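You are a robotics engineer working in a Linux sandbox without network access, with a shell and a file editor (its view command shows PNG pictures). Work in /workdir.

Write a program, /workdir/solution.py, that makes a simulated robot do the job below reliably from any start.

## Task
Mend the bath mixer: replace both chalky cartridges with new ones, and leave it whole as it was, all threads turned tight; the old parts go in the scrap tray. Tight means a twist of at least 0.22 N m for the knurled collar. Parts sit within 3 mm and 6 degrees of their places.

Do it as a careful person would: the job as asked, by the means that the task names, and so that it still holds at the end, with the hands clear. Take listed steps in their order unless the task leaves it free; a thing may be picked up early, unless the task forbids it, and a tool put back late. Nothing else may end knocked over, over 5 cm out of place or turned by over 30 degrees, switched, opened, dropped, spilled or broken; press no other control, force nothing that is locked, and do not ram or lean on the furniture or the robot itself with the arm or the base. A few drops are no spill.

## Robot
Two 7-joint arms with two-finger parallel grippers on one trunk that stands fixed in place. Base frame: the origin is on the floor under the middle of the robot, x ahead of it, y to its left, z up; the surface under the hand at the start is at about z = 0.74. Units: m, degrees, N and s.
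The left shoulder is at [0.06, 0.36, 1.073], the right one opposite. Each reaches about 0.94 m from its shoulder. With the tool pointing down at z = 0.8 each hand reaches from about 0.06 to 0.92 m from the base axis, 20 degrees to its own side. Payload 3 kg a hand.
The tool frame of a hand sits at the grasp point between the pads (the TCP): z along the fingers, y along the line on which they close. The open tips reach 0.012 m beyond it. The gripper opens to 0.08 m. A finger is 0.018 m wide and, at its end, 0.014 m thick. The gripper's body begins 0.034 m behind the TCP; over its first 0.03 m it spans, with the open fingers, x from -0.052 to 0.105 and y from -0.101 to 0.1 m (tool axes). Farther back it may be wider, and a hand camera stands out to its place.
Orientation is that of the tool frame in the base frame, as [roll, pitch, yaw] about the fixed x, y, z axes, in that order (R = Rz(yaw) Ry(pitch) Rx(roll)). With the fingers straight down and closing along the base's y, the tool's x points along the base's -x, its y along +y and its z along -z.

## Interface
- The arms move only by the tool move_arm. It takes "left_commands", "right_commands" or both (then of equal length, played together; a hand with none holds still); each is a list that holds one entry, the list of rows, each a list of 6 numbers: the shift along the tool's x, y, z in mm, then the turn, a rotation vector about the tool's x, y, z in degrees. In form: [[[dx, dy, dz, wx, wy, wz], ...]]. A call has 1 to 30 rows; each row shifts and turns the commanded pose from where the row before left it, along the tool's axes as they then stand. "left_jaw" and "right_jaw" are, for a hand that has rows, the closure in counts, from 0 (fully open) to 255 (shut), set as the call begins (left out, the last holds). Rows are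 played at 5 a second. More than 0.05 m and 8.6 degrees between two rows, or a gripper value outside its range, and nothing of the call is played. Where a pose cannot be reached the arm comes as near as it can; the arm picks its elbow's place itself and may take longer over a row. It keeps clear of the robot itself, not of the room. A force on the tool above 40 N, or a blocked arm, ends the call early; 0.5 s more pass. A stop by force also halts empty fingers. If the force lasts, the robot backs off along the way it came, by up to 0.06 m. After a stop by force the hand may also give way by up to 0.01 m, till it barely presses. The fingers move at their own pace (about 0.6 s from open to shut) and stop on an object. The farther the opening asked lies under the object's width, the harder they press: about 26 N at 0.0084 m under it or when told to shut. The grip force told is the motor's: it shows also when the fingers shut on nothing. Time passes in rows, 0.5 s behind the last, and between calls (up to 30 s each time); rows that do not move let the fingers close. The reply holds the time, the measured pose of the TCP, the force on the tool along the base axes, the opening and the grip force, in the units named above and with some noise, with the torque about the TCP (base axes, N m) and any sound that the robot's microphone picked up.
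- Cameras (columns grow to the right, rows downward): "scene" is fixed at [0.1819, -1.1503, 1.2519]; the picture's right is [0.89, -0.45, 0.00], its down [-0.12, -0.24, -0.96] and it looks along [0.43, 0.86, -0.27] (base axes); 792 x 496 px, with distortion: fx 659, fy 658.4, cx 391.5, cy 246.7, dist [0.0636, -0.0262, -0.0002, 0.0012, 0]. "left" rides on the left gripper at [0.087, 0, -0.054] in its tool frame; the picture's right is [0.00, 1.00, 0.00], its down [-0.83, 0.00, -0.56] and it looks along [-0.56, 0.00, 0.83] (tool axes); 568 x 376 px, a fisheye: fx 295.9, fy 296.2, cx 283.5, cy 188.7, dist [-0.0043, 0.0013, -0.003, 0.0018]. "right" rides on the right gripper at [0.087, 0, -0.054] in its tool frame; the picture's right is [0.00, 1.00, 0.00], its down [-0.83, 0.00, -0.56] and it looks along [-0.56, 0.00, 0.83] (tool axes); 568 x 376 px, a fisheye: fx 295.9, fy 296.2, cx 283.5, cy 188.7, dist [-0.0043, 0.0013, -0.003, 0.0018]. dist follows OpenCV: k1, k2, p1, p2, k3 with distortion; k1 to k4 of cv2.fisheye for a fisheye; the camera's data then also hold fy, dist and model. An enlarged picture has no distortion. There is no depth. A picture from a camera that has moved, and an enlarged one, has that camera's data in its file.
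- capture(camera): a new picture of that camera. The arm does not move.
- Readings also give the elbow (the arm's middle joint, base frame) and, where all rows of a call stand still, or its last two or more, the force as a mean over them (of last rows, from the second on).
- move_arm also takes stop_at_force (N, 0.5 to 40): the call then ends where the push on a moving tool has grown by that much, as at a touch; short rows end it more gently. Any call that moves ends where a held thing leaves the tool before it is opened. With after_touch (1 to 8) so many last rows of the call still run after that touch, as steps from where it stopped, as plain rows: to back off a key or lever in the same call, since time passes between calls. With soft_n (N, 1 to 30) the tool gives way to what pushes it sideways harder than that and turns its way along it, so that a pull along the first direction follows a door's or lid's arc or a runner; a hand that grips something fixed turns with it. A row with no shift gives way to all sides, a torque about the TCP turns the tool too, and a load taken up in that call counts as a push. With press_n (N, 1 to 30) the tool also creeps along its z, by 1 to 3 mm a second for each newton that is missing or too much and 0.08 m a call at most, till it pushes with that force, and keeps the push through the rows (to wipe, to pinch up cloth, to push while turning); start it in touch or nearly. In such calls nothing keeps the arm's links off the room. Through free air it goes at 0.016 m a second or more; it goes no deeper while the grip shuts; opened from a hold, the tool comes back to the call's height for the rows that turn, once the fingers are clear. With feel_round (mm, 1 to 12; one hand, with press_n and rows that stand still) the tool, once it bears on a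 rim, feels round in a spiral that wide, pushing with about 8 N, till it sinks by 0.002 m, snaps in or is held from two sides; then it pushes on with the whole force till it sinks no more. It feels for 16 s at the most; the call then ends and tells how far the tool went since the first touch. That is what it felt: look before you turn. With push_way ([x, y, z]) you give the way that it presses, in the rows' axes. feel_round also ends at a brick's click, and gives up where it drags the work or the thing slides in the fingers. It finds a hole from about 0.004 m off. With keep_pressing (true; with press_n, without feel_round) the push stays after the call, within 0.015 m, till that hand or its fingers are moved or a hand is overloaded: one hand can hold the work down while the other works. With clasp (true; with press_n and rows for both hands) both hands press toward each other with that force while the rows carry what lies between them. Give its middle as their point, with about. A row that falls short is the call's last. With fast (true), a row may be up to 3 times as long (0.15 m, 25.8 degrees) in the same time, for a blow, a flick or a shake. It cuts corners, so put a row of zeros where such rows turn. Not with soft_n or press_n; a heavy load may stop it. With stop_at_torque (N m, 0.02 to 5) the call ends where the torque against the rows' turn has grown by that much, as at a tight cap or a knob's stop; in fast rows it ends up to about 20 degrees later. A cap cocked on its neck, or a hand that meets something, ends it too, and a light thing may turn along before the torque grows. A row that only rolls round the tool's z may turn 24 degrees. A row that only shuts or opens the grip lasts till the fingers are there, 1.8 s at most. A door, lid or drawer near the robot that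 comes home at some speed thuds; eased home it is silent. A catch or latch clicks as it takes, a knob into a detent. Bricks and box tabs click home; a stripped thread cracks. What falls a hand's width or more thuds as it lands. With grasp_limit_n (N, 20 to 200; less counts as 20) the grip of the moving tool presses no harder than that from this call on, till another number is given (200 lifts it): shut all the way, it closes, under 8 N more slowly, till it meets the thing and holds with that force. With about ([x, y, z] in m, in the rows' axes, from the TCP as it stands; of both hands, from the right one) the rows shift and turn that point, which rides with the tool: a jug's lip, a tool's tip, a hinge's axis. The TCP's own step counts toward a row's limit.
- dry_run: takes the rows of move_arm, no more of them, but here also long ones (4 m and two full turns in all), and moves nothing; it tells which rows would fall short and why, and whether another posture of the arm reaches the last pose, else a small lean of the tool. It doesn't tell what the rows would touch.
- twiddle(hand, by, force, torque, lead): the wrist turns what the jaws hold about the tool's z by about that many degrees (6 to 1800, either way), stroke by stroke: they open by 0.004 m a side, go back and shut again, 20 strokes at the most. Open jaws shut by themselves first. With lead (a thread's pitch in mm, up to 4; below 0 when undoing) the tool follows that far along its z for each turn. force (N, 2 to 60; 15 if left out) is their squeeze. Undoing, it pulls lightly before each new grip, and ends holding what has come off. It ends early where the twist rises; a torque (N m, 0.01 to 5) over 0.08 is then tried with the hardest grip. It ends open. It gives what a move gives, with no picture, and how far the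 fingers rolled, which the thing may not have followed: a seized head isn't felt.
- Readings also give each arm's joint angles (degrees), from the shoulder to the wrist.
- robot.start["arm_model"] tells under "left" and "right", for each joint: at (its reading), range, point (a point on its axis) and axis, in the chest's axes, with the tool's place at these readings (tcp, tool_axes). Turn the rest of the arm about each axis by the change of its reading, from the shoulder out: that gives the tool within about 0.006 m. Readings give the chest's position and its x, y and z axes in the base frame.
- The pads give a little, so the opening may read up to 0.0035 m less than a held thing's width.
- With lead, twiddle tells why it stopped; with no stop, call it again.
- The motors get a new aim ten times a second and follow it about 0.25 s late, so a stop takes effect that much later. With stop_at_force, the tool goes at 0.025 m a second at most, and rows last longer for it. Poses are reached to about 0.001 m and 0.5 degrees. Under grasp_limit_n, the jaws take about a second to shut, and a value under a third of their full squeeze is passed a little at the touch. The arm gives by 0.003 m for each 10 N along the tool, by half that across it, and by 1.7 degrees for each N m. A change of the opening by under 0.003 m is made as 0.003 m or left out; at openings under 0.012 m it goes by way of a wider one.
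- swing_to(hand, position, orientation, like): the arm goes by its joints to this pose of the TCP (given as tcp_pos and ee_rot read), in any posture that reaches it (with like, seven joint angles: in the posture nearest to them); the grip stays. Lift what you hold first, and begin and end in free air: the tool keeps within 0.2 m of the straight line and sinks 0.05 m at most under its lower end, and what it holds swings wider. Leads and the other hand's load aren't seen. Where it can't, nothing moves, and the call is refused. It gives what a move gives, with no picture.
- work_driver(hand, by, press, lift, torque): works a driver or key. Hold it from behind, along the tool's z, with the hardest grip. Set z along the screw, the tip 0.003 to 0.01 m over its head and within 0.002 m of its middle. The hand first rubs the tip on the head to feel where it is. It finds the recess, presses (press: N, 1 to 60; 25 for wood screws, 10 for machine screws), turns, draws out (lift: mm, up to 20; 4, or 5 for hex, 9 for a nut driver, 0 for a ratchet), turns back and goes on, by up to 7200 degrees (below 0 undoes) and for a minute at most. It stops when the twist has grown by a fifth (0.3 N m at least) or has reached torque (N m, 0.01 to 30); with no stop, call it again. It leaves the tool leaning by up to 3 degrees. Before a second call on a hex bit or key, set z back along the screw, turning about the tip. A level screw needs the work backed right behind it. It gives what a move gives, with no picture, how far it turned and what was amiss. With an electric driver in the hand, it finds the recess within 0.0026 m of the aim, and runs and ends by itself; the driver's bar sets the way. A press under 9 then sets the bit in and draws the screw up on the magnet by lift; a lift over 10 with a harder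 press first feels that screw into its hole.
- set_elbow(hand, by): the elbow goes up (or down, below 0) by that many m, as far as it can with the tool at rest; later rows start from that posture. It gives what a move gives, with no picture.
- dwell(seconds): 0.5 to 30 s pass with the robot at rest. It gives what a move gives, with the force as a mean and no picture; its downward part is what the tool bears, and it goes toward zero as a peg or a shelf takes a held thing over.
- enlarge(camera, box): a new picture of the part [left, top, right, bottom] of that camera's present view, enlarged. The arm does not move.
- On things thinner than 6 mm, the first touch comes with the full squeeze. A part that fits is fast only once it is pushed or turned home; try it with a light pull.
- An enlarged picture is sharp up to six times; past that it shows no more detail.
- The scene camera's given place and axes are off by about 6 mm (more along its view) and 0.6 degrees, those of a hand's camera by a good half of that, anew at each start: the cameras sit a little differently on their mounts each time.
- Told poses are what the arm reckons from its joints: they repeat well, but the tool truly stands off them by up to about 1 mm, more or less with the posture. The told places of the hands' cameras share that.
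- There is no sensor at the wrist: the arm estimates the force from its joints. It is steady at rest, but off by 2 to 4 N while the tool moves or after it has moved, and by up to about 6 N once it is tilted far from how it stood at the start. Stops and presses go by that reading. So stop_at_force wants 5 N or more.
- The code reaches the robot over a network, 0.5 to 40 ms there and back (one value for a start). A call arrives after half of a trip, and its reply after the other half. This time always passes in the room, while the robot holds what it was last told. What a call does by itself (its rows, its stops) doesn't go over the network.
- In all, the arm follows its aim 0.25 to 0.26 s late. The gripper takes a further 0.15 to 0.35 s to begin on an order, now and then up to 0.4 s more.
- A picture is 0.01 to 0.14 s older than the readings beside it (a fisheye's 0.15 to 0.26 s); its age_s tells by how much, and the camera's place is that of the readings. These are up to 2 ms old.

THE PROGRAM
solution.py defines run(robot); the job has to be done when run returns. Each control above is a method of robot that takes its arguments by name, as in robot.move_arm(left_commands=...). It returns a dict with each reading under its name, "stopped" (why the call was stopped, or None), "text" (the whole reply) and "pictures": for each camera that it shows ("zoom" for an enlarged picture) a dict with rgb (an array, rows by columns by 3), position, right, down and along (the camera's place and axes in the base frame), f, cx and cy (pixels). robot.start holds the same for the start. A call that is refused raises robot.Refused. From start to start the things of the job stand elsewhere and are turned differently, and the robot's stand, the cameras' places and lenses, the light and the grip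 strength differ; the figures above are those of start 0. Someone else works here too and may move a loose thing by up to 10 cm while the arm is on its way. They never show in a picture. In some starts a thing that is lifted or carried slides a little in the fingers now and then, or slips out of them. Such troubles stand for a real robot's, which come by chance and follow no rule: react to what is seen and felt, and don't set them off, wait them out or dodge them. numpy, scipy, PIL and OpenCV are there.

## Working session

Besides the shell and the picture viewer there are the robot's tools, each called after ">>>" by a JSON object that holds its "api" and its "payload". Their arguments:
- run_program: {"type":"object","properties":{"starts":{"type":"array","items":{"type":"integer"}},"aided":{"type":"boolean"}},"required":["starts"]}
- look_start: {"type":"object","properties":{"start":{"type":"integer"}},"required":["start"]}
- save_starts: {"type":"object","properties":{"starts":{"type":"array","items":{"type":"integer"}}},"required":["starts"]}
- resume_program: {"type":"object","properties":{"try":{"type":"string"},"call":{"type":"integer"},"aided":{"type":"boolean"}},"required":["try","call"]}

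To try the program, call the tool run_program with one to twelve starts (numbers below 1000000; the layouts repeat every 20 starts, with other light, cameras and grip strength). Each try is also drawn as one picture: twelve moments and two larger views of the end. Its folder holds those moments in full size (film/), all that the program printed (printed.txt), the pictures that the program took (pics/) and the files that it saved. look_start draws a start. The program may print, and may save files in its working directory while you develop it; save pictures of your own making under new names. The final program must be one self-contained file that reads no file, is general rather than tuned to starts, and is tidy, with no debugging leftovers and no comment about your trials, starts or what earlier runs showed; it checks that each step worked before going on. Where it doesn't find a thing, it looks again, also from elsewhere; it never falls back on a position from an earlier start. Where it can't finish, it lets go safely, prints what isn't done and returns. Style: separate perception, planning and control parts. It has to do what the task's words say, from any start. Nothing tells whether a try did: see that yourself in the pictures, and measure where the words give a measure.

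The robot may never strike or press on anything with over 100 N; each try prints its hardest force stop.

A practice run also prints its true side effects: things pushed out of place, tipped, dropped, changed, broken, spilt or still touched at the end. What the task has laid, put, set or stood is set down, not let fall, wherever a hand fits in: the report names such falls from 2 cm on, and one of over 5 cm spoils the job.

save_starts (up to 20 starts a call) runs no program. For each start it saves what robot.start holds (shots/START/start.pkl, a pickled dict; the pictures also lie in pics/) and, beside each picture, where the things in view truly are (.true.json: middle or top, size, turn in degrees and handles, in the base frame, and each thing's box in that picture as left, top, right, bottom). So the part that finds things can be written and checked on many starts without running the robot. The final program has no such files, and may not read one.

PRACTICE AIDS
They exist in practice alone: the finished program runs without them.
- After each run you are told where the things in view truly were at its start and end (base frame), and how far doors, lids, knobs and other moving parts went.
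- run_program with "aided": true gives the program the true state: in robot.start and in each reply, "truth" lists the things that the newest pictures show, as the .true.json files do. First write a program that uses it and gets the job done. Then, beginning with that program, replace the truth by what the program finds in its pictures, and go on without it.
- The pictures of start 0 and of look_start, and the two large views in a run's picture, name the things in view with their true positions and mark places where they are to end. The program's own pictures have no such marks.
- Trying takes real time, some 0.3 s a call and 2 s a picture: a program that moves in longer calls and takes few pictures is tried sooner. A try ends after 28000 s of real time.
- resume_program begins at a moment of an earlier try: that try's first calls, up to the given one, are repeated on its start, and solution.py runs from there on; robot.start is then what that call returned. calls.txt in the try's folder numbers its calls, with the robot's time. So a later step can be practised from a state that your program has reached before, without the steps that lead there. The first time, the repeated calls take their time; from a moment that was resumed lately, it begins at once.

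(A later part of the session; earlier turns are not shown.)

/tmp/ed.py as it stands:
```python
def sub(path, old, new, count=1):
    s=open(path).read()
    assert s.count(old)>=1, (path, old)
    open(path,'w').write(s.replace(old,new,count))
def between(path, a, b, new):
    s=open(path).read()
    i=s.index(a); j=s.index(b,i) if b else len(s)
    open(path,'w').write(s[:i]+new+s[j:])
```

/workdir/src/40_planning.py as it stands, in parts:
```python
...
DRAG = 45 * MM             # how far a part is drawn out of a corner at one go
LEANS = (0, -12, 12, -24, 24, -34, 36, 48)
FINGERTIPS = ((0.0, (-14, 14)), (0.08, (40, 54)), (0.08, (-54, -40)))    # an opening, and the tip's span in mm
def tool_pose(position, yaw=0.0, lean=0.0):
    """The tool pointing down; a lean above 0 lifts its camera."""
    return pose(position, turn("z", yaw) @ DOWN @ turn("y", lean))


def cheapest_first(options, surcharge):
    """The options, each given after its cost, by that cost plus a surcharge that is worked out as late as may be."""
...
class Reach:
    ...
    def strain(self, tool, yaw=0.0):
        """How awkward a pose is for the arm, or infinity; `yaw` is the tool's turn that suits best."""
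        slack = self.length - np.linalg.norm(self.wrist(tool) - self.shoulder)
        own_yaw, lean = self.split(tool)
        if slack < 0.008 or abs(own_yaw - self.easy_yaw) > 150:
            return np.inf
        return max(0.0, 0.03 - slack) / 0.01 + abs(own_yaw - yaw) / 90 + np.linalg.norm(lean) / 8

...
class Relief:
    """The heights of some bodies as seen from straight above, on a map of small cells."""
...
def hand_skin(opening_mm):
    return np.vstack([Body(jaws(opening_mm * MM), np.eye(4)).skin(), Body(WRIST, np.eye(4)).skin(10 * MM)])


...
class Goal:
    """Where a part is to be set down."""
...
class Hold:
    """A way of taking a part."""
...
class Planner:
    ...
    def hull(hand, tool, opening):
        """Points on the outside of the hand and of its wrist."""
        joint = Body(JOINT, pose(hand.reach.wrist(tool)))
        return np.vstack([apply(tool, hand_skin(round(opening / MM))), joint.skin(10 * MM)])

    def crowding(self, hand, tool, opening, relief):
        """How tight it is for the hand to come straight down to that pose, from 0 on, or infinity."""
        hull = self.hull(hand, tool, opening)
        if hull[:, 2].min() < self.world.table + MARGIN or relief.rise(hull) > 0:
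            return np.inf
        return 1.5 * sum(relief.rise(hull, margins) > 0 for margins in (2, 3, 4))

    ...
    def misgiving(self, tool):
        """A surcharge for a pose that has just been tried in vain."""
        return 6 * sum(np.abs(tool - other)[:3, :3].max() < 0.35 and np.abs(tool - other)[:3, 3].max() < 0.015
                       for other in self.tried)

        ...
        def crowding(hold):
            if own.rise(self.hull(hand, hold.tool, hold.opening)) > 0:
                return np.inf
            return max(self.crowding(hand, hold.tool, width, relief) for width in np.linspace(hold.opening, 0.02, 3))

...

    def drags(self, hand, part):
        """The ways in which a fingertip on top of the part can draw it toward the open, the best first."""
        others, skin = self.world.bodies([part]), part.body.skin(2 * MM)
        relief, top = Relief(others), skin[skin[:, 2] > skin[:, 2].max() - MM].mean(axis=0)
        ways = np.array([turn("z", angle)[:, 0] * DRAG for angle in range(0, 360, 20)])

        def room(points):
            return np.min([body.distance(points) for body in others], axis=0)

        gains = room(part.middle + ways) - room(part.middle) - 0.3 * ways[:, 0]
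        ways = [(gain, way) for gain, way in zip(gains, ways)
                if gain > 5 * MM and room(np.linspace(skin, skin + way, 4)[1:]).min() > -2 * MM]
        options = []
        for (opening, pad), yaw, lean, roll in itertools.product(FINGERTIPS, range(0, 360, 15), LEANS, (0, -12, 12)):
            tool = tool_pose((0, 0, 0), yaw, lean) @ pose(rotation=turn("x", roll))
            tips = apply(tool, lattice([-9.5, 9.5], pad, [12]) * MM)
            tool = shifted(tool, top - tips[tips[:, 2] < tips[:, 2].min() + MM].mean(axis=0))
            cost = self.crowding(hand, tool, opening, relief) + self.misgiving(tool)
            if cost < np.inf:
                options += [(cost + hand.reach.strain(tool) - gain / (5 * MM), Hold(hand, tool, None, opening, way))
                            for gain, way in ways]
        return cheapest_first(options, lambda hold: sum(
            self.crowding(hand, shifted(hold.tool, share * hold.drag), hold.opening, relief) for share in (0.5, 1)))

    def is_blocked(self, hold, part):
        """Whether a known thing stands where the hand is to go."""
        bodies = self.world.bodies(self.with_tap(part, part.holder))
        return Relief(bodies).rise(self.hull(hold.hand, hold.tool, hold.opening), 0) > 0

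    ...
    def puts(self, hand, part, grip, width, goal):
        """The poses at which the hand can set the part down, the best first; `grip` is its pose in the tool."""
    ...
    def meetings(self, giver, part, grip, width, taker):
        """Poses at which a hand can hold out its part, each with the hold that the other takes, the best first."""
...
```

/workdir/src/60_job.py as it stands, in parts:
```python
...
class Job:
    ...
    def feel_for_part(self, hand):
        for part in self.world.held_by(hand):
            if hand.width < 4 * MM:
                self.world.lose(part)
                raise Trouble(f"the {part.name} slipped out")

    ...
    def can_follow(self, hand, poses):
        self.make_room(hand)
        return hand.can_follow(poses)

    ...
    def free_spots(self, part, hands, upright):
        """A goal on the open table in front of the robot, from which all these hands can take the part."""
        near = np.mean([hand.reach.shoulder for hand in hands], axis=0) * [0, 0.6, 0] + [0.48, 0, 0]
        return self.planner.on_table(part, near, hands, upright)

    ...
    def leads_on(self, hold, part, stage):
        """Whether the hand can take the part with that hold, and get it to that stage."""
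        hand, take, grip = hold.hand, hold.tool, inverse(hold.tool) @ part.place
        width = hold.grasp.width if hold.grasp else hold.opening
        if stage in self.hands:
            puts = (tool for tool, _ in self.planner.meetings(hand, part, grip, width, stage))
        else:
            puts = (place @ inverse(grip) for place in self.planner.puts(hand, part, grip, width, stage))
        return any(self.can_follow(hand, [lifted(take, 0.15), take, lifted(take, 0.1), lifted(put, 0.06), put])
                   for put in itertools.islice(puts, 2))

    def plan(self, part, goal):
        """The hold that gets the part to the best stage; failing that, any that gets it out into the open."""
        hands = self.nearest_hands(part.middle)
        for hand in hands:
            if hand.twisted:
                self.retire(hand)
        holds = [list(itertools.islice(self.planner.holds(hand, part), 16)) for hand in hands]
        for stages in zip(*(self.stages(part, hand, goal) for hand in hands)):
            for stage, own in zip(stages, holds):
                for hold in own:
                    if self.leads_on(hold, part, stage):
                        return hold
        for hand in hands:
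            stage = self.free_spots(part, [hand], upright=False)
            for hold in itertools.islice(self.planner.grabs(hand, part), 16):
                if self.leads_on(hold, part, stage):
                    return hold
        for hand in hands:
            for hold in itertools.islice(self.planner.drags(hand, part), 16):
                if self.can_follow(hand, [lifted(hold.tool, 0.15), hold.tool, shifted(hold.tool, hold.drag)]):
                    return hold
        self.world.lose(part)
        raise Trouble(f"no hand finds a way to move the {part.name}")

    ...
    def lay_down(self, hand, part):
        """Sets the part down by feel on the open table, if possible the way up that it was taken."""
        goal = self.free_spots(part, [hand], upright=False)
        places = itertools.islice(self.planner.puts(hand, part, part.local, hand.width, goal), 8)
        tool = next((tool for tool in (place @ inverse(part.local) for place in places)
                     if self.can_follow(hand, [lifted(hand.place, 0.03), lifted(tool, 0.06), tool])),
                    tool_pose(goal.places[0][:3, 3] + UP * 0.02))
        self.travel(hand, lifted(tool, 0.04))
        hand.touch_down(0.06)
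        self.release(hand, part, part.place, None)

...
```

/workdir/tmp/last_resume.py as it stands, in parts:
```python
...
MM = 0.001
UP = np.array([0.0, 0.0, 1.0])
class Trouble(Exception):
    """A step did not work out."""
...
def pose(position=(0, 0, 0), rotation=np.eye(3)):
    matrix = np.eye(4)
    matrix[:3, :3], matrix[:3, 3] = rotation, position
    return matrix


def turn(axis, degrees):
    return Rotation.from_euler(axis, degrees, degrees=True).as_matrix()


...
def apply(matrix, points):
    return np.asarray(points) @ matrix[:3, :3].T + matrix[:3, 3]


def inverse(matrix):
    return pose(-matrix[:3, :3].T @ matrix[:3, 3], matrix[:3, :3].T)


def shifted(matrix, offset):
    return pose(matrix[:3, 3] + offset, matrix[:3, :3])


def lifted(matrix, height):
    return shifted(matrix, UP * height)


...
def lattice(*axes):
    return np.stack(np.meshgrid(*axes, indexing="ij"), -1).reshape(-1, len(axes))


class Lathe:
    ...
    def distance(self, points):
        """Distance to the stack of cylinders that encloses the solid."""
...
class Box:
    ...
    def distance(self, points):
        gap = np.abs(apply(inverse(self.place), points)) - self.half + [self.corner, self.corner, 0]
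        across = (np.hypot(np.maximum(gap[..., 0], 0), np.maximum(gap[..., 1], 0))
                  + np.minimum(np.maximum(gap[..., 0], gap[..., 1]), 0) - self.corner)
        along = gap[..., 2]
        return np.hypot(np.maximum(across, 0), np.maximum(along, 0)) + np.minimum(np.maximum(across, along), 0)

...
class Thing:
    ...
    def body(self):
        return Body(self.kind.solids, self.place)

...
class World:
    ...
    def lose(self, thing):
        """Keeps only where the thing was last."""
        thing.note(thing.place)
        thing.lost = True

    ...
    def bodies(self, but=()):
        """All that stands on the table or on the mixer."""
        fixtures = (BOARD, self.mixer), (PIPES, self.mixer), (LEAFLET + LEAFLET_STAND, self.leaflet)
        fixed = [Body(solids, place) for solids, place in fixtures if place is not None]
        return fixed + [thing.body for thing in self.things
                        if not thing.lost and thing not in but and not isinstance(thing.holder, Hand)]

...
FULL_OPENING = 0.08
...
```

```bash
cd /workdir && cat src/30_world.py
```

```text
# ======================================================================================================
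# Perception: what stands where
# ======================================================================================================

TABLE_HEIGHT = 0.74
WORK_AREA = np.array([[0.25, -0.53], [1.02, 0.56]])


def red(tones):
    return (tones[..., 0] > 0.35) & (tones[..., 1] > -0.5)


def blue(tones):
    return tones[..., 1] - tones[..., 0] > 0.35


def brass(tones):
    return tones[..., 1] < -0.75


def chalky(tones):
    return tones[..., 1] > -0.4


def wooden(tones):
    return (tones[..., 1] < -0.22) & (tones[..., 1] > -0.75)


def black(tones):
    return (tones[..., 2] < np.log(85)) & (np.abs(tones[..., 1]) < 0.3)


def any_colour(tones):
    return np.ones(tones.shape[:-1], bool)


def in_work_area(points):
    return ((points[..., :2] > WORK_AREA[0]) & (points[..., :2] < WORK_AREA[1])).all(axis=-1)


@dataclass(eq=False)
class Thing:
    """A thing, and where it is thought to be: on the table, or with a holder (a tap, the tray, a hand)."""
    name: str
    kind: Kind
    tint: object = any_colour
    holder: object = None
    local: np.ndarray = None
    lost: bool = True
    rested: np.ndarray = None    # its last pose out of a hand

    @property
    def place(self):
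        return self.local if self.holder is None else self.holder.place @ self.local

    @property
    def body(self):
        return Body(self.kind.solids, self.place)

    @property
    def middle(self):
        return apply(self.place, UP * self.kind.height / 2)

    @property
    def tilt(self):
        return angle_between(self.place[:3, 2], UP)

    @property
    def lying(self):
        return 20 < self.tilt < 160

    def note(self, place, holder=None):
        self.local = place if holder is None else inverse(holder.place) @ place
        self.holder, self.lost = holder, False
        if not isinstance(holder, Hand):
            self.rested = place


@dataclass(eq=False)
class Tap(Thing):
    """One side of the mixer, with the parts that it came with and the cartridge that it is to get."""
    old: Thing = None
    collar: Thing = None
    handle: Thing = None
    new: Thing = None
    handle_turn: float = 0.0
    tight: bool = False

    def bears(self, part, highest=None):
        """Whether the part sits straight on this tap, at its seat or at least no higher than that."""
        if part is None or part.lost or part.holder is not self:
            return False
        twist = wrap(heading(part.local[:3, 0]) - self.handle_turn, part.kind.period) if part.kind.period else 0
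        return part.local[2, 3] < (highest or part.kind.seat + 3 * MM) and part.tilt < 4 and abs(twist) < 4


class World:
    """All that is known of the table and the things on it."""

    def __init__(self):
        self.table = TABLE_HEIGHT
        self.mixer = self.leaflet = None
        self.strays = []
        self.tray, self.block = Thing("scrap tray", TRAYS, black), Thing("spares block", BLOCKS, wooden)
        self.spares = [Thing("new cartridge", CARTRIDGES, brass) for _ in range(2)]
        self.taps = [Tap(f"{name} tap", PILLARS, old=Thing(f"old {name} cartridge", CARTRIDGES, chalky),
                         collar=Thing(f"{name} collar", COLLARS), handle=Thing(f"{name} handle", HANDLES, tint))
                     for name, tint in (("hot", red), ("cold", blue))]
        self.parts = self.spares + [part for tap in self.taps for part in (tap.old, tap.collar, tap.handle)]
        self.things = [self.tray, self.block, *self.parts, *self.taps]

    def place_mixer(self, place):
        """Notes the mixer, whole, at that pose."""
        self.mixer = place
        for tap, side in zip(self.taps, (1, -1)):
            tap.note(place @ pose((0, side * TAP_SPACING / 2, 0)))
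            for part in (tap.old, tap.collar, tap.handle):
                part.note(lifted(tap.place, part.kind.seat), tap)

    def lose(self, thing):
        """Keeps only where the thing was last."""
        thing.note(thing.place)
        thing.lost = True

    def faults(self):
        """What is not yet as it should be."""
        for tap in self.taps:
            if tap.old.lost or tap.old.holder is not self.tray:
                yield f"The {tap.old.name} is not in the scrap tray."
            for name, part in (("new cartridge", tap.new), ("collar", tap.collar), ("handle", tap.handle)):
                if not tap.bears(part):
                    yield f"The {tap.name} has no {name} in its place."
            if not tap.tight:
                yield f"The {tap.collar.name} has not been tightened."

    def held_by(self, holder):
        return [part for part in self.parts if part.holder is holder and not part.lost]

    def stack(self, tap):
        """The tap's pillar and the parts on it, as solids."""
        return (*PILLAR, *(Body(part.kind.solids, part.local) for part in self.held_by(tap)))

    def top(self, tap):
        return Body(self.stack(tap), tap.place).skin()[:, 2].max()

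    def loose(self):
        """The things that stand free, or may do so."""
        return [thing for thing in self.things
                if thing not in self.taps and (thing.lost or thing.holder in (None, self.tray))]

    def bodies(self, but=()):
        """All that stands on the table or on the mixer."""
        fixtures = (BOARD, self.mixer), (PIPES, self.mixer), (LEAFLET + LEAFLET_STAND, self.leaflet)
        fixed = [Body(solids, place) for solids, place in fixtures if place is not None]
        return fixed + [thing.body for thing in self.things
                        if not thing.lost and thing not in but and not isinstance(thing.holder, Hand)]

    def hazards(self):
        """Room to keep out of: round things that are not made out, and over a tap on which a lost part may hang."""
        lost = [part for part in self.parts if part.lost and part.local is not None]
        return self.strays + [Body(PERCH, tap.place) for tap in self.taps
                              if any(level_distance(part.middle, tap.middle) < 0.05 for part in lost)]

    def surfaces(self, but=()):
        """The things on which a part may come to rest, each with the height at which it does and its colour."""
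        board = [] if self.mixer is None else [(Body(BOARD, self.mixer), 20 * MM, wooden)]
        others = (self.tray, TRAY_FLOOR), (self.block, BLOCKS.height)
        return board + [(thing.body, height, thing.tint) for thing, height in others
                        if not thing.lost and thing not in but]

    def floor(self, position, but=()):
        """The point under that position at which a part would come to rest."""
        position = np.array([*position[:2], self.table])
        heights = [height for body, height, _ in self.surfaces(but) if body.distance(position + UP * MM) < 0]
        return position + UP * max(heights, default=0)


class Camera:
    """A hand's camera."""

    def __init__(self, robot, side, tool):
        self.robot, self.side = robot, side
        self.lens = View(robot.start["pictures"][side])
        self.in_tool = inverse(tool) @ self.lens.told
        self.mount = np.eye(4)
        self.table_tone = None

    def wide(self):
        return View(self.robot.capture(camera=self.side)["pictures"][self.side], self.mount)

    def close(self, tool, points, margin):
        """An enlarged picture of the points and of `margin` metres round them."""
        camera = tool @ self.in_tool @ self.mount
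        pixels = np.clip(self.lens.project(points, camera), 0, self.lens.size)
        spare = margin / np.linalg.norm(points.mean(axis=0) - camera[:3, 3]) * self.lens.focal[0]
        half = np.clip(np.ptp(pixels, axis=0).max() / 2 + spare, self.lens.size[0] / 12, self.lens.size[1] / 2 - 1)
        middle = np.clip((pixels.min(axis=0) + pixels.max(axis=0)) / 2, half, self.lens.size - half)
        box = [int(edge) for edge in (*(middle - half), *(middle + half))]
        return View(self.robot.enlarge(camera=self.side, box=box)["pictures"]["zoom"], self.mount)

    def calibrate(self, sightings, foot, doubt):
        """Works out the camera's mount from views of a tap, and tells where the tap's foot truly is.

        The foot is known to within `doubt` mm across the table.
        """
        marks = np.array([[0, 0, 60], [0, 0, 95], [0, 0, 130]]) * MM
        doubts = np.array([3, 3, 3, 0.3, 0.3, 0.3, doubt, doubt, 0.8])

        def misfit(values):
            mount, points = nudge(values[:6]), foot + values[6:] * MM + marks
            errors = [apply(inverse(view.told @ mount), points) - apply(inverse(view.place) @ place, marks)
                      for view, place in sightings]
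            return np.r_[np.ravel(errors) / (0.8 * MM), values / doubts]

        values = least_squares(misfit, np.zeros(9), loss="soft_l1").x
        self.mount = nudge(values[:6])
        return foot + values[6:] * MM

    def not_table(self, view, world):
        """Two masks of a wide picture: the work area, and the pixels in it that have not the table's colour."""
        area = in_work_area(view.on_level(view.pixels, world.table))
        area &= (view.rays(view.pixels) @ view.place[:3, 2] > np.cos(np.radians(58)))
        if self.table_tone is None:
            self.table_tone = np.median(view.tones[area], axis=0)
        off = view.tones - self.table_tone
        return area, area & ((np.hypot(off[..., 0], off[..., 1]) > 0.12) | (off[..., 2] < -0.85))


def blobs(view, mask, height):
    """The middles, at that height, and the areas of the mask's patches that have a sharp edge."""
    mask = cv2.morphologyEx(mask.astype(np.uint8), cv2.MORPH_OPEN, disc(1))
    count, labels, stats, centres = cv2.connectedComponentsWithStats(mask)
    rim = mask > cv2.erode(mask, disc(1))
    sharp = cv2.dilate((np.hypot(*view.slopes).max(axis=-1) > 2 * FAINT_EDGE).astype(np.uint8), disc(1)) > 0
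    sharp_rims, rims = (np.bincount(labels[pixels], minlength=count) for pixels in (rim & sharp, rim))
    sharpness = sharp_rims / np.maximum(rims, 1)
    middles = view.on_level(centres[1:], height)
    return [(middle, area * view.pixel_size(middle) ** 2)
            for middle, area, share in zip(middles, stats[1:, cv2.CC_STAT_AREA], sharpness[1:]) if share > 0.4]


def fit_resting(view, kind, guesses, reach, doubt, blockers):
    """Fits a thing on a level surface; if it lies and does not show plainly, then again from round that fit."""
    first = fit(view, kind.solids, guesses, (reach, reach, 0), doubt, blockers)
    if first.plain or first.support < 0.3 or abs(first.place[2, 2]) > 0.97:
        return first
    middle = apply(first.place, UP * kind.height / 2)
    guesses = [swivelled(spun(first.place, spin), middle, yaw) for spin in (-9, 0, 9) for yaw in (-5, 0, 5)]
    return max(first, fit(view, kind.solids, guesses, (3, 3, 0), doubt, blockers), key=lambda found: found.support)


class Sight:
    """Finds things with the hands' cameras, and keeps the world up to date.  It moves nothing."""

    def __init__(self, world):
        self.world = world
        self.hunches = {}     # for lost things, where the last look showed something like them
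        self.glimpses = {}    # for lost things, the sightings that were not plain enough to go by

    def blockers(self, hand, but=(), clear=()):
        """What may hide something from the hand's camera, leaving out some things and some solids."""
        held = [part.body for part in self.world.held_by(hand) if part not in but]
        bodies = [Body(jaws(hand.width), hand.place), *held, *self.world.bodies(but)]
        return [body for body in bodies if body.solids not in clear]

    @staticmethod
    def has_its_colour(view, thing, place, blockers):
        if not thing.kind.marks:
            return True
        marks = Body(thing.kind.marks, place).skin(3 * MM)
        marks = marks[view.shows(view.project(marks))]
        marks = marks[facing(marks, view.eye, Body(thing.kind.solids, place)) & unhidden(marks, view.eye, blockers)]
        return len(marks) < 10 or thing.tint(view.sample(view.tones, view.project(marks))).mean() > 0.4

    def could_be(self, view, thing, place, blockers):
        """Whether the thing has its colour at that pose, and is not sunk into something else."""
        skin = Body(thing.kind.solids, place).skin()
        overlap = sum(body.contains(skin, 2 * MM).mean() for body in blockers)
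        return overlap < 0.1 and self.has_its_colour(view, thing, place, blockers)

    def convinces(self, view, thing, sighting):
        """Whether a sighting is plain, or shows the same as a faint one from elsewhere; keeps it in mind if not."""
        if not sighting.good:
            return False
        ends, earlier = apply(sighting.place, np.outer([0, thing.kind.height], UP)), self.glimpses.pop(thing, [])
        if sighting.plain or any(np.linalg.norm(view.eye - eye) > 0.04 and np.abs(ends - other).max() < 7 * MM
                                 for eye, other in earlier):
            return True
        self.glimpses[thing] = [*earlier, (view.eye, ends)]
        return False

    def find_mixer(self, hand, view):
        """Looks for a red cap with a blue one at the taps' spacing, and checks the whole shape there."""
        world, height = self.world, HANDLES.seat + HANDLES.height
        blueness = cv2.GaussianBlur(view.tones[..., 1] - view.tones[..., 0], (0, 0), 2)
        yaws, candidates = np.arange(0, 360, 2), []
        for cap, area in blobs(view, red(view.tones), world.table + height):
            if in_work_area(cap) and 100e-6 < area < 900e-6:
                places = [pose(cap - UP * height, turn("z", yaw)) @ pose((0, -TAP_SPACING / 2, 0)) for yaw in yaws]
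                others = view.project([apply(place, (0, -TAP_SPACING / 2, height)) for place in places])
                merits = view.sample(blueness, others) * view.shows(others)
                candidates.append((merits.max() + min(area / 400e-6, 1), places[merits.argmax()]))
        whole = (*BOARD, *PIPES, *(Body(kind.solids, pose((0, side * TAP_SPACING / 2, kind.seat)))
                                   for side in (1, -1) for kind in (PILLARS, COLLARS, HANDLES)))
        for _, place in sorted(candidates, key=lambda candidate: -candidate[0])[:3]:
            close = hand.camera.close(hand.place, Body(whole, place).skin(20 * MM), 15 * MM)
            guesses = [spun(place, yaw) for yaw in (-6, -3, 0, 3, 6)]
            sighting = fit(close, whole, guesses, (14, 14, 0), (5, 5, 3, 0.3, 0.3, 3), self.blockers(hand))
            if sighting.good:
                yaw = heading(sighting.place[:3, 0])
                world.place_mixer(pose([*sighting.place[:2, 3], world.table], turn("z", yaw)))
                return

    def find_leaflet(self, hand, view):
        """Looks for a large white patch with a straight front edge of the leaflet's width."""
        world = self.world
        white = hand.camera.not_table(view, world)[1] & chalky(view.tones) & ~black(view.tones)
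        white &= ~view.silhouette(self.blockers(hand), 3)
        white = cv2.morphologyEx(white.astype(np.uint8), cv2.MORPH_OPEN, disc(2))
        _, labels, stats, _ = cv2.connectedComponentsWithStats(white)
        areas = stats[:, cv2.CC_STAT_AREA] * (np.arange(len(stats)) > 0)
        if areas.max() < 500:
            return
        patch = view.on_level(view.pixels[areas[labels] > 0.15 * areas.max()], world.table)
        hull = cv2.approxPolyDP(cv2.convexHull(patch[:, :2].astype(np.float32)), 0.01, True)[:, 0]
        guesses = []
        for start, end in zip(hull, np.roll(hull, -1, axis=0)):
            place = pose([*(start + end) / 2, world.table], turn("z", heading(end - start) + 90))
            if np.linalg.norm(end - start) > 0.25 and apply(inverse(place), view.eye)[0] < 0:
                guesses += [spun(place, yaw) @ pose((0, shift, 0)) for yaw in (-2, 0, 2) for shift in (-0.05, 0, 0.05)]
        if guesses:
            sighting = fit(view, LEAFLET, guesses, (25, 25, 0), (8, 8, 1, 0.2, 0.5, 2), self.blockers(hand))
            world.leaflet = sighting.place if sighting.good else None

    def recognise(self, hand, thing, spot):
        """The best that an enlarged picture shows of the thing near that spot: standing, lying or leaning."""
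        world, kind = self.world, thing.kind
        floor = world.floor(spot, [thing])
        view = hand.camera.close(hand.place, Body(kind.solids, kind.resting(floor)).skin(), 35 * MM)
        blockers = self.blockers(hand, [thing], clear=[TRAY])
        cases = [(floor, [(0, 0)], 0.5)] + [(floor, kind.falls, 4)] * bool(kind.falls)
        near = [body for body in world.bodies([thing]) if body.distance(floor + UP * 10 * MM) < 30 * MM]
        if kind.falls and near:
            leans = [(tilt, kind.period / 2) for tilt in (22, 45, 67, 112, 135, 157)]
            cases += [(floor * [1, 1, 0] + UP * world.table, leans, 9)]
        best, around = Sighting(), np.arange(0, 360, min(12, 0.5 / kind.height))
        for ground, ways, tilt_doubt in cases:
            guesses = [kind.resting(ground, yaw, tilt, spin) for tilt, spin in ways
                       for yaw in (around if tilt % 180 else np.arange(0, kind.period or 1, 7.5))]
            doubt = 4, 4, max(1.5, tilt_doubt / 2), tilt_doubt, tilt_doubt, 5
            sighting = fit_resting(view, kind, guesses, 22, doubt, blockers)
            if sighting.support > best.support and self.could_be(view, thing, sighting.place, blockers):
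                best = sighting
            if best.plain:
                break
        return best

    def note_resting(self, thing, place):
        """Notes the thing at that pose, but square on what it rests on if it is nearly so."""
        tray = self.world.tray
        if abs(place[2, 2]) > np.cos(np.radians(3)):
            place = pose(place[:3, 3], turn_onto(place[:3, 2], UP * np.sign(place[2, 2])) @ place[:3, :3])
        thing.note(place)
        gap = thing.body.skin()[:, 2].min() - self.world.floor(thing.middle, [thing])[2]
        in_tray = (thing is not tray and not tray.lost
                   and tray.body.distance(np.r_[thing.middle[:2], tray.middle[2]]) < -5 * MM)
        thing.note(lifted(place, -gap if abs(gap) < 6 * MM else 0.0), tray if in_tray else None)

    def take_stock(self, hand):
        """Compares a wide picture with the world, and looks closer where they differ."""
        world, view, self.hunches = self.world, hand.camera.wide(), {}
        if world.mixer is None:
            self.find_mixer(hand, view)
        if world.mixer is None:
            return
        if world.leaflet is None:
            self.find_leaflet(hand, view)
        area, covered = hand.camera.not_table(view, world)

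        def in_sight(but=()):
            return area & ~view.silhouette(self.blockers(hand, but), 5)

        def strange():
            return [spot for spot, size in blobs(view, covered & in_sight(), world.table + 0.02) if size > 150e-6]

        for thing in world.loose():
            free = in_sight([thing, *world.held_by(thing)])
            if not thing.lost:
                own = view.silhouette([thing.body])
                framed = view.shows(view.project(thing.body.skin(20 * MM))).all()
                gone = framed and (own & free).sum() > 0.6 * own.sum() > 0 and covered[own & free].mean() < 0.2
                if not gone and not any(level_distance(spot, thing.middle) < 0.17 for spot in strange()):
                    continue
                thing.lost = gone
            self.search(hand, view, thing, self.likely_spots(hand, view, thing, covered, free))
        world.strays = [stray for stray in world.strays if not (view.silhouette([stray]) & in_sight()).any()]
        world.strays += [Body(STRAY, pose([*spot[:2], world.table])) for spot in strange()]

    def likely_spots(self, hand, view, thing, covered, free):
        """Where a wide picture has patches of the thing's size and colour, nearest to its last place first."""
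        world, kind = self.world, thing.kind
        masks = [(covered & free, 0.0)]
        if thing.lost and thing in world.parts:
            bare = covered & ~view.silhouette(self.blockers(hand, clear=[BOARD, TRAY, BLOCK]), 3)
            masks += [(bare & view.silhouette([body], 5) & ~tint(view.tones), height)
                      for body, height, tint in world.surfaces()]
        size = np.prod(np.sort(np.ptp(Body(kind.solids, np.eye(4)).skin(), axis=0))[1:])
        tinted = True if kind is HANDLES else thing.tint(view.tones)
        spots = [spot for mask, height in masks
                 for spot, extent in blobs(view, mask & tinted, world.table + height + kind.height / 3)
                 if 0.05 * size < extent < 2.5 * size]
        return spots if thing.local is None else sorted(spots, key=lambda spot: level_distance(spot, thing.middle))

    def search(self, hand, view, thing, spots):
        """Looks closer for the thing at the first few of these spots of a wide picture."""
        best, tried, most = Sighting(), [], 4 if thing.lost else 2
        for spot in spots:
            if not best.plain and len(tried) < most and all(level_distance(spot, other) > 0.015 for other in tried):
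                tried.append(spot)
                best = max(best, self.recognise(hand, thing, spot), key=lambda sighting: sighting.support)
        if (thing.lost or best.plain) and self.convinces(view, thing, best):
            self.note_resting(thing, best.place)
        elif thing.lost and best.support > 0.27:
            self.hunches[thing] = apply(best.place, UP * thing.kind.height / 2)

    def fit_tap(self, hand, view, tap, reach=(5, 5, 0)):
        """Finds the tap, with all that is on it, in an enlarged picture."""
        world = self.world
        guess = pose([*tap.place[:2, 3], world.table], tap.place[:3, :3])
        return fit(view, world.stack(tap), [guess], reach, (3, 3, 0.8 + reach[2] / 3, 0.3, 0.3, 3),
                   self.blockers(hand, [tap, *world.held_by(tap)]), pivot=lifted(guess, COLLARS.entry))

    def note_tap(self, tap, sighting):
        tap.note(pose(apply(sighting.place, UP * COLLARS.entry) - UP * COLLARS.entry, tap.place[:3, :3]))

    def check(self, hand, thing):
        """Whether an enlarged picture shows the thing about where it is thought to be; notes just where."""
        if thing.holder in self.world.taps:
            return self.check_on_tap(hand, thing, thing.holder)
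        view = hand.camera.close(hand.place, thing.body.skin(), 20 * MM)
        blockers = self.blockers(hand, [thing, *self.world.held_by(thing)], clear=[TRAY])
        level = abs(wrap(thing.tilt, 180)) < 3
        turns = range(-42, 43, 6) if thing.kind.period or not level else (0,)
        guesses = [swivelled(thing.place, thing.middle, yaw) for yaw in turns]
        doubt = (3, 3, 0.8, 0.4, 0.4, 4) if level else (3, 3, 1.5, 4, 4, 4)
        sighting = fit_resting(view, thing.kind, guesses, 12, doubt, blockers)
        found = sighting.good and (not level or self.has_its_colour(view, thing, sighting.place, blockers))
        if found:
            self.note_resting(thing, sighting.place)
        return found

    def check_on_tap(self, hand, part, tap):
        """Whether an enlarged picture shows the part on the tap; notes at what height."""
        guess = part.local if part.holder is tap else pose(UP * (part.kind.seat + 11 * MM), turn("z", tap.handle_turn))
        points = Body((*self.world.stack(tap), Body(part.kind.solids, guess)), tap.place).skin()
        upper = points[points[:, 2] > tap.place[2, 3] + 50 * MM]
        view = hand.camera.close(hand.place, upper, (30 if part.lost else 8) * MM)
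        sighting = self.fit_tap(hand, view, tap)
        if sighting.good:
            self.note_tap(tap, sighting)
        blockers = self.blockers(hand, [part])
        centred = tap.place @ pose(UP * guess[2, 3], turn("z", heading(guess[:3, 0])))
        guesses = [spun(centred, yaw) for yaw in (np.arange(-45, 45, 7.5) if part.kind.period else [0])]
        sighting = fit(view, part.kind.solids, guesses, (0, 0, 12), (0.3, 0.3, 2, 1, 1, 4), blockers)
        if sighting.support < 0.55:
            tilts = [turn("z", way) @ turn("y", tilt) @ turn("z", -way) for tilt in (6, 16, 26, 36, 46)
                     for way in np.linspace(0, 360, int(4 + 10 * tilt * part.kind.height), endpoint=False)]
            perch = apply(tap.place, UP * max(guess[2, 3], part.kind.seat + 22 * MM))
            guesses = [pose(perch, tilt @ upright[:3, :3]) for upright in guesses[::3] for tilt in tilts]
            askew = fit(view, part.kind.solids, guesses, (8, 8, 18), (2, 2, 2, 5, 5, 5), blockers)
            sighting = askew if askew.support > sighting.support + 0.05 else sighting
        on_top = apply(inverse(tap.place) @ sighting.place, UP * part.kind.height / 2)[2] > COLLARS.seat + 5 * MM
        found = sighting.good and on_top and self.could_be(view, part, sighting.place, blockers)
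        found = found and (not part.lost or self.convinces(view, part, sighting))
        if found:
            part.note(sighting.place, tap)
        return found

    def check_grip(self, hand, part, tap=None):
        """Whether the part shows in the fingers; notes how it sits there, and where the tap under it is."""
        points = part.body.skin()
        if tap is not None:
            points = np.vstack([points, lifted(tap.place, 55 * MM)[:3, 3] + lattice([-0.02, 0.02], [-0.02, 0.02], [0])])
        view = hand.camera.close(hand.place, points, 8 * MM)
        blockers = self.blockers(hand, [part])
        rotation = turn_onto(part.local[:3, 2], part.local[:3, 2] * [1, 0, 1]) @ part.local[:3, :3]
        centred = pose(part.local[:3, 3] * [1, 0, 1], rotation)
        sighting = Sighting()
        for pitches, reach in (((0,), (3, 1.2, 3)), (range(-48, 49, 6), (14, 0, 22))):
            if sighting.support < 0.55:
                guesses = [hand.place @ pose(rotation=turn("y", pitch)) @ centred for pitch in pitches]
                other = fit(view, part.kind.solids, guesses, reach, (3, 0.7, 3, 1, 4, 4), blockers, pivot=hand.place)
                sighting = other if other.support > sighting.support + 0.03 else sighting
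        if sighting.support < 0.35:
            return False
        part.note(sighting.place, hand)
        if tap is not None:
            sighting = self.fit_tap(hand, view, tap)
            if sighting.good:
                self.note_tap(tap, sighting)
        return True
```

```bash
cd /workdir && cp -r src src_bak_047 && grep -h "none\|endless" tmp/ch_a0.txt tmp/ch_a1.txt; python3 - <<'EOF'
import sys; sys.path.insert(0,'/tmp')
from ed import *
p='/workdir/src/40_planning.py'
sub(p,"hand_skin(round(opening / MM))","hand_skin(round(min(opening, FULL_OPENING) / MM))")
between(p,"    def drags(self, hand, part):","    def is_blocked(",'''    def ways_out(self, part):
        """The ways in which the part can be drawn, each with the room that a drag wins if more follow that way."""
        others, skin = self.world.bodies([part]), part.body.skin(3 * MM)

        def room(points):
            return np.min([body.distance(points) for body in others], axis=0)

        for angle in range(0, 360, 10):
            way, gains = turn("z", angle)[:, 0] * DRAG, []
            for count in range(1, 5):
                if room(skin + way * (count - np.arange(3) / 3)[:, None, None]).min() < -2 * MM:
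                    break
                gains.append((room(part.middle + count * way) - room(part.middle)) / count - 0.3 * way[0])
            if max(gains, default=0) > 3 * MM:
                yield max(gains), way

    def drags(self, hand, part):
        """The ways in which a fingertip on top of the part can draw it toward the open, the best first."""
        relief, skin = Relief(self.world.bodies([part])), part.body.skin(2 * MM)
        top, ways, options = skin[skin[:, 2] > skin[:, 2].max() - MM].mean(axis=0), list(self.ways_out(part)), []
        for (opening, pad), yaw, lean, roll in itertools.product(FINGERTIPS, range(0, 360, 15), LEANS, (0, -12, 12)):
            tool = tool_pose((0, 0, 0), yaw, lean) @ pose(rotation=turn("x", roll))
            tips = apply(tool, lattice([-9.5, 9.5], pad, [12]) * MM)
            tool = shifted(tool, top - tips[tips[:, 2] < tips[:, 2].min() + MM].mean(axis=0))
            cost = self.crowding(hand, tool, opening, relief) + self.misgiving(tool) + hand.reach.strain(tool)
            options += [(cost - gain / (5 * MM), Hold(hand, tool, None, opening, way)) for gain, way in ways]
        return cheapest_first(options, lambda hold: sum(
            self.crowding(hand, shifted(hold.tool, share * hold.drag), hold.opening, relief) for share in (0.5, 1)))

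''')
p='/workdir/src/60_job.py'
between(p,"        for hand in hands:\n            stage = self.free_spots(part, [hand], upright=False)","        self.world.lose(part)\n        raise Trouble(f\"no hand finds",'''        for find, hand in itertools.product((self.planner.grabs, self.planner.drags), hands):
            for hold in itertools.islice(find(hand, part), 16):
                onward = UP * 0.1 if hold.drag is None else hold.drag
                if self.can_follow(hand, [lifted(hold.tool, 0.15), hold.tool, shifted(hold.tool, onward)]):
                    return hold
''')
sub(p,"        width = hold.grasp.width if hold.grasp else hold.opening\n        if stage in self.hands:\n            puts = (tool for tool, _ in self.planner.meetings(hand, part, grip, width, stage))\n        else:\n            puts = (place @ inverse(grip) for place in self.planner.puts(hand, part, grip, width, stage))",
"        if stage in self.hands:\n            puts = (tool for tool, _ in self.planner.meetings(hand, part, grip, hold.grasp.width, stage))\n        else:\n            puts = (place @ inverse(grip) for place in self.planner.puts(hand, part, grip, hold.grasp.width, stage))")
sub(p,"        goal = self.free_spots(part, [hand], upright=False)\n        places =","        goal = Goal([lifted(place, 6 * MM) for place in self.free_spots(part, [hand], upright=False).places])\n        places =")
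EOF
cat dev/off.py | head -40
```

```text
8 lay 8 handle tilt 180 head 39 none 0 from [80, -91] to [80, -91] mixer [0.68 0.02] leaf -20 []
28 lay 8 handle tilt 155 head -65 none 0 from [48, -16] to [48, -16] mixer [0.68 0.02] leaf -52 []
45 lay 5 cart tilt 104 head -79 endless 11 from [-36, 14] to [-50, 18] mixer [ 0.73 -0.03] leaf -150 [160, 140, 160, 140, 140, 140, 140, 140, 140, 140, 140, 140]
62 lay 2 collar tilt 180 head -27 none 0 from [91, 3] to [91, 3] mixer [0.78 0.02] leaf -130 []
84 lay 4 handle tilt 62 head -95 endless 11 from [-49, -32] to [-49, -32] mixer [0.73 0.07] leaf -170 [-160, -160, -160, -160, -160, -160, -160, -160, -160, -160, -140, -160]
108 lay 8 collar tilt 90 head 27 none 0 from [34, 32] to [34, 32] mixer [0.68 0.02] leaf -66 []
124 lay 4 collar tilt 90 head -22 none 1 from [66, -28] to [82, -58] mixer [0.73 0.07] leaf -37 [-60]
142 lay 2 cart tilt 81 head 126 endless 11 from [49, 27] to [49, 27] mixer [0.78 0.02] leaf -170 [0, -20, 0, 0, 0, -20, 0, 0, 0, 0, -40, -20]
175 lay 15 cart tilt 104 head 90 none 0 from [29, -22] to [29, -22] mixer [ 0.68 -0.03] leaf -87 []
180 lay 0 collar tilt 180 head -59 none 0 from [162, 39] to [162, 39] mixer [ 0.73 -0.03] leaf -20 []
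"""offline replay helpers: job=load(run,call) gives a job restored from the nearest earlier state; pictures come from pics/."""
import json,pickle,glob,runpy,os,numpy as np,cv2,types,sys
src=''.join(open(f).read() for f in sorted(glob.glob('/workdir/src/*.py')))
S=types.ModuleType('S'); sys.modules['S']=S; exec(compile(src,'S','exec'),S.__dict__)
np.set_printoptions(precision=4,suppress=True,linewidth=170)
import functools
@functools.cache
def _index(run):
    calls=[int(l.split()[0]) for l in open(f'/workdir/runs/{run}/calls.txt') if l.split()[-1] in('capture','enlarge')]
    fs=sorted((f for f in glob.glob(f'/workdir/runs/{run}/pics/*.json') if 'true' not in f and not os.path.basename(f).startswith('000')),key=lambda f:int(os.path.basename(f).split('_')[0]))
    assert len(fs)==len(calls),(len(fs),len(calls))
    return dict(zip(calls,fs))
def pic(run,call):
    f=_index(run)[call]; d=json.load(open(f)); d['rgb']=cv2.imread(f[:-4]+'png')[...,::-1].copy(); return d
class R:
    class Refused(Exception): pass
def load(run,call):
    fs=[f for f in sorted(glob.glob(f'/workdir/runs/{run}/state*.pkl')) if int(f[-8:-4])<=call]
    d=pickle.load(open(fs[-1],'rb')); r=R(); r.start=d['start']; job=S.Job(r); w=job.world
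    for h,(m,t) in zip(job.hands,d['cams']): h.camera.mount,h.camera.table_tone=m,t
    get=lambda i: None if i is None else job.hands[i=='right'] if isinstance(i,str) else w.things[i]
    for t,(l,lost,rs,i) in zip(w.things,d['things']): t.local,t.lost,t.rested,t.holder=l,lost,rs,get(i)
    for t,(a,b,i) in zip(w.taps,d['taps']): t.handle_turn,t.tight,t.new=a,b,get(i)
    w.mixer,w.leaflet=d['mixer'],d['leaflet']
    return job
def stage(job,side,run,call,wide=None,width=0.08):
    """puts the hand where it was for that zoom picture (needs the wide picture's call for the pose), and makes close() return it"""
    h=job.hands[side=='right']; v=S.View(pic(run,call),h.camera.mount)
    cam=S.View(pic(run,wide)).told if wide else None
    if cam is not None: h.place=cam@S.inverse(h.camera.in_tool)
    else: h.place=S.pose([0,0,3])
    h.width=width; h.camera.close=lambda *a: v
    return h,v
def draw(view,body,blockers,name):
    im=view.rgb.copy(); o=S.Outline(view,body,blockers,spacing=5)
    for u in o.pixels: cv2.circle(im,(int(round(u[0]*16)),int(round(u[1]*16))),10,(0,255,0),-1,cv2.LINE_AA,4)
    cv2.imwrite(name,im[...,::-1])
```

```bash
cd /workdir && export OMP_NUM_THREADS=1 && (time python3 dev/chains.py "[8,28,45,62,84]" > tmp/o1.txt 2>&1 & python3 dev/chains.py "[108,124,142,175,180]" > tmp/o2.txt 2>&1; wait); cat tmp/o1.txt tmp/o2.txt
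```

```text
8 lay 8 handle tilt 180 head 39 grab 1 from [80, -91] to [74, -121] mixer [0.68 0.02] leaf -25 [-100]
28 lay 8 handle tilt 155 head -65 grab 0 from [48, -16] to [48, -16] mixer [0.68 0.02] leaf -52 []
45 lay 5 cart tilt 104 head -79 grab 1 from [-36, 14] to [-48, 22] mixer [ 0.73 -0.03] leaf -147 [140]
62 lay 2 collar tilt 180 head -27 none 0 from [91, 3] to [91, 3] mixer [0.78 0.02] leaf -130 []
84 lay 4 handle tilt 62 head -95 endless 11 from [-49, -32] to [-49, -32] mixer [0.73 0.07] leaf -170 [-150, -150, -160, -160, -150, -150, -150, -150, -150, 180, 180, -150]
108 lay 8 collar tilt 90 head 27 grab 1 from [34, 32] to [40, 54] mixer [0.68 0.02] leaf -60 [70]
124 lay 4 collar tilt 90 head -22 grab 5 from [66, -28] to [89, -125] mixer [0.73 0.07] leaf -25 [-60, 80, -90, -60, -110]
142 lay 2 cart tilt 81 head 126 endless 11 from [49, 27] to [50, 31] mixer [0.78 0.02] leaf -168 [0, -20, -30, -10, -10, -10, -10, -10, 80, -10, -10, -10]
175 lay 15 cart tilt 104 head 90 grab 1 from [29, -22] to [48, 2] mixer [ 0.68 -0.03] leaf -69 [50]
180 lay 0 collar tilt 180 head -59 none 0 from [162, 39] to [162, 39] mixer [ 0.73 -0.03] leaf -20 []
real	1m13.610s
user	1m13.189s
sys	0m0.084s
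```

```bash
cd /workdir && export OMP_NUM_THREADS=1 && (python3 dev/chains.py "range(0,100)" > tmp/ch_b0.txt 2>&1 & python3 dev/chains.py "range(100,200)" > tmp/ch_b1.txt 2>&1; wait); for v in a b; do cat tmp/ch_${v}0.txt tmp/ch_${v}1.txt | awk '{print $9,$10}' | sort | uniq -c | tr '\n' ';'; echo; done; grep -h "none\|endless" tmp/ch_b0.txt tmp/ch_b1.txt
```

```text
      3 endless 11;     62 grab 0;      6 grab 1;      1 grab 2;    117 hold 0;      4 hold 1;      6 none 0;      1 none 1;
      2 endless 11;     67 grab 0;     10 grab 1;      1 grab 5;    117 hold 0;      1 hold 1;      2 none 0;
62 lay 2 collar tilt 180 head -27 none 0 from [91, 3] to [91, 3] mixer [0.78 0.02] leaf -130 []
84 lay 4 handle tilt 62 head -95 endless 11 from [-49, -32] to [-49, -32] mixer [0.73 0.07] leaf -170 [-150, -150, -160, -160, -150, -150, -150, -150, -150, 180, 180, -150]
142 lay 2 cart tilt 81 head 126 endless 11 from [49, 27] to [50, 31] mixer [0.78 0.02] leaf -168 [0, -20, -30, -10, -10, -10, -10, -10, 80, -10, -10, -10]
180 lay 0 collar tilt 180 head -59 none 0 from [162, 39] to [162, 39] mixer [ 0.73 -0.03] leaf -20 []
```

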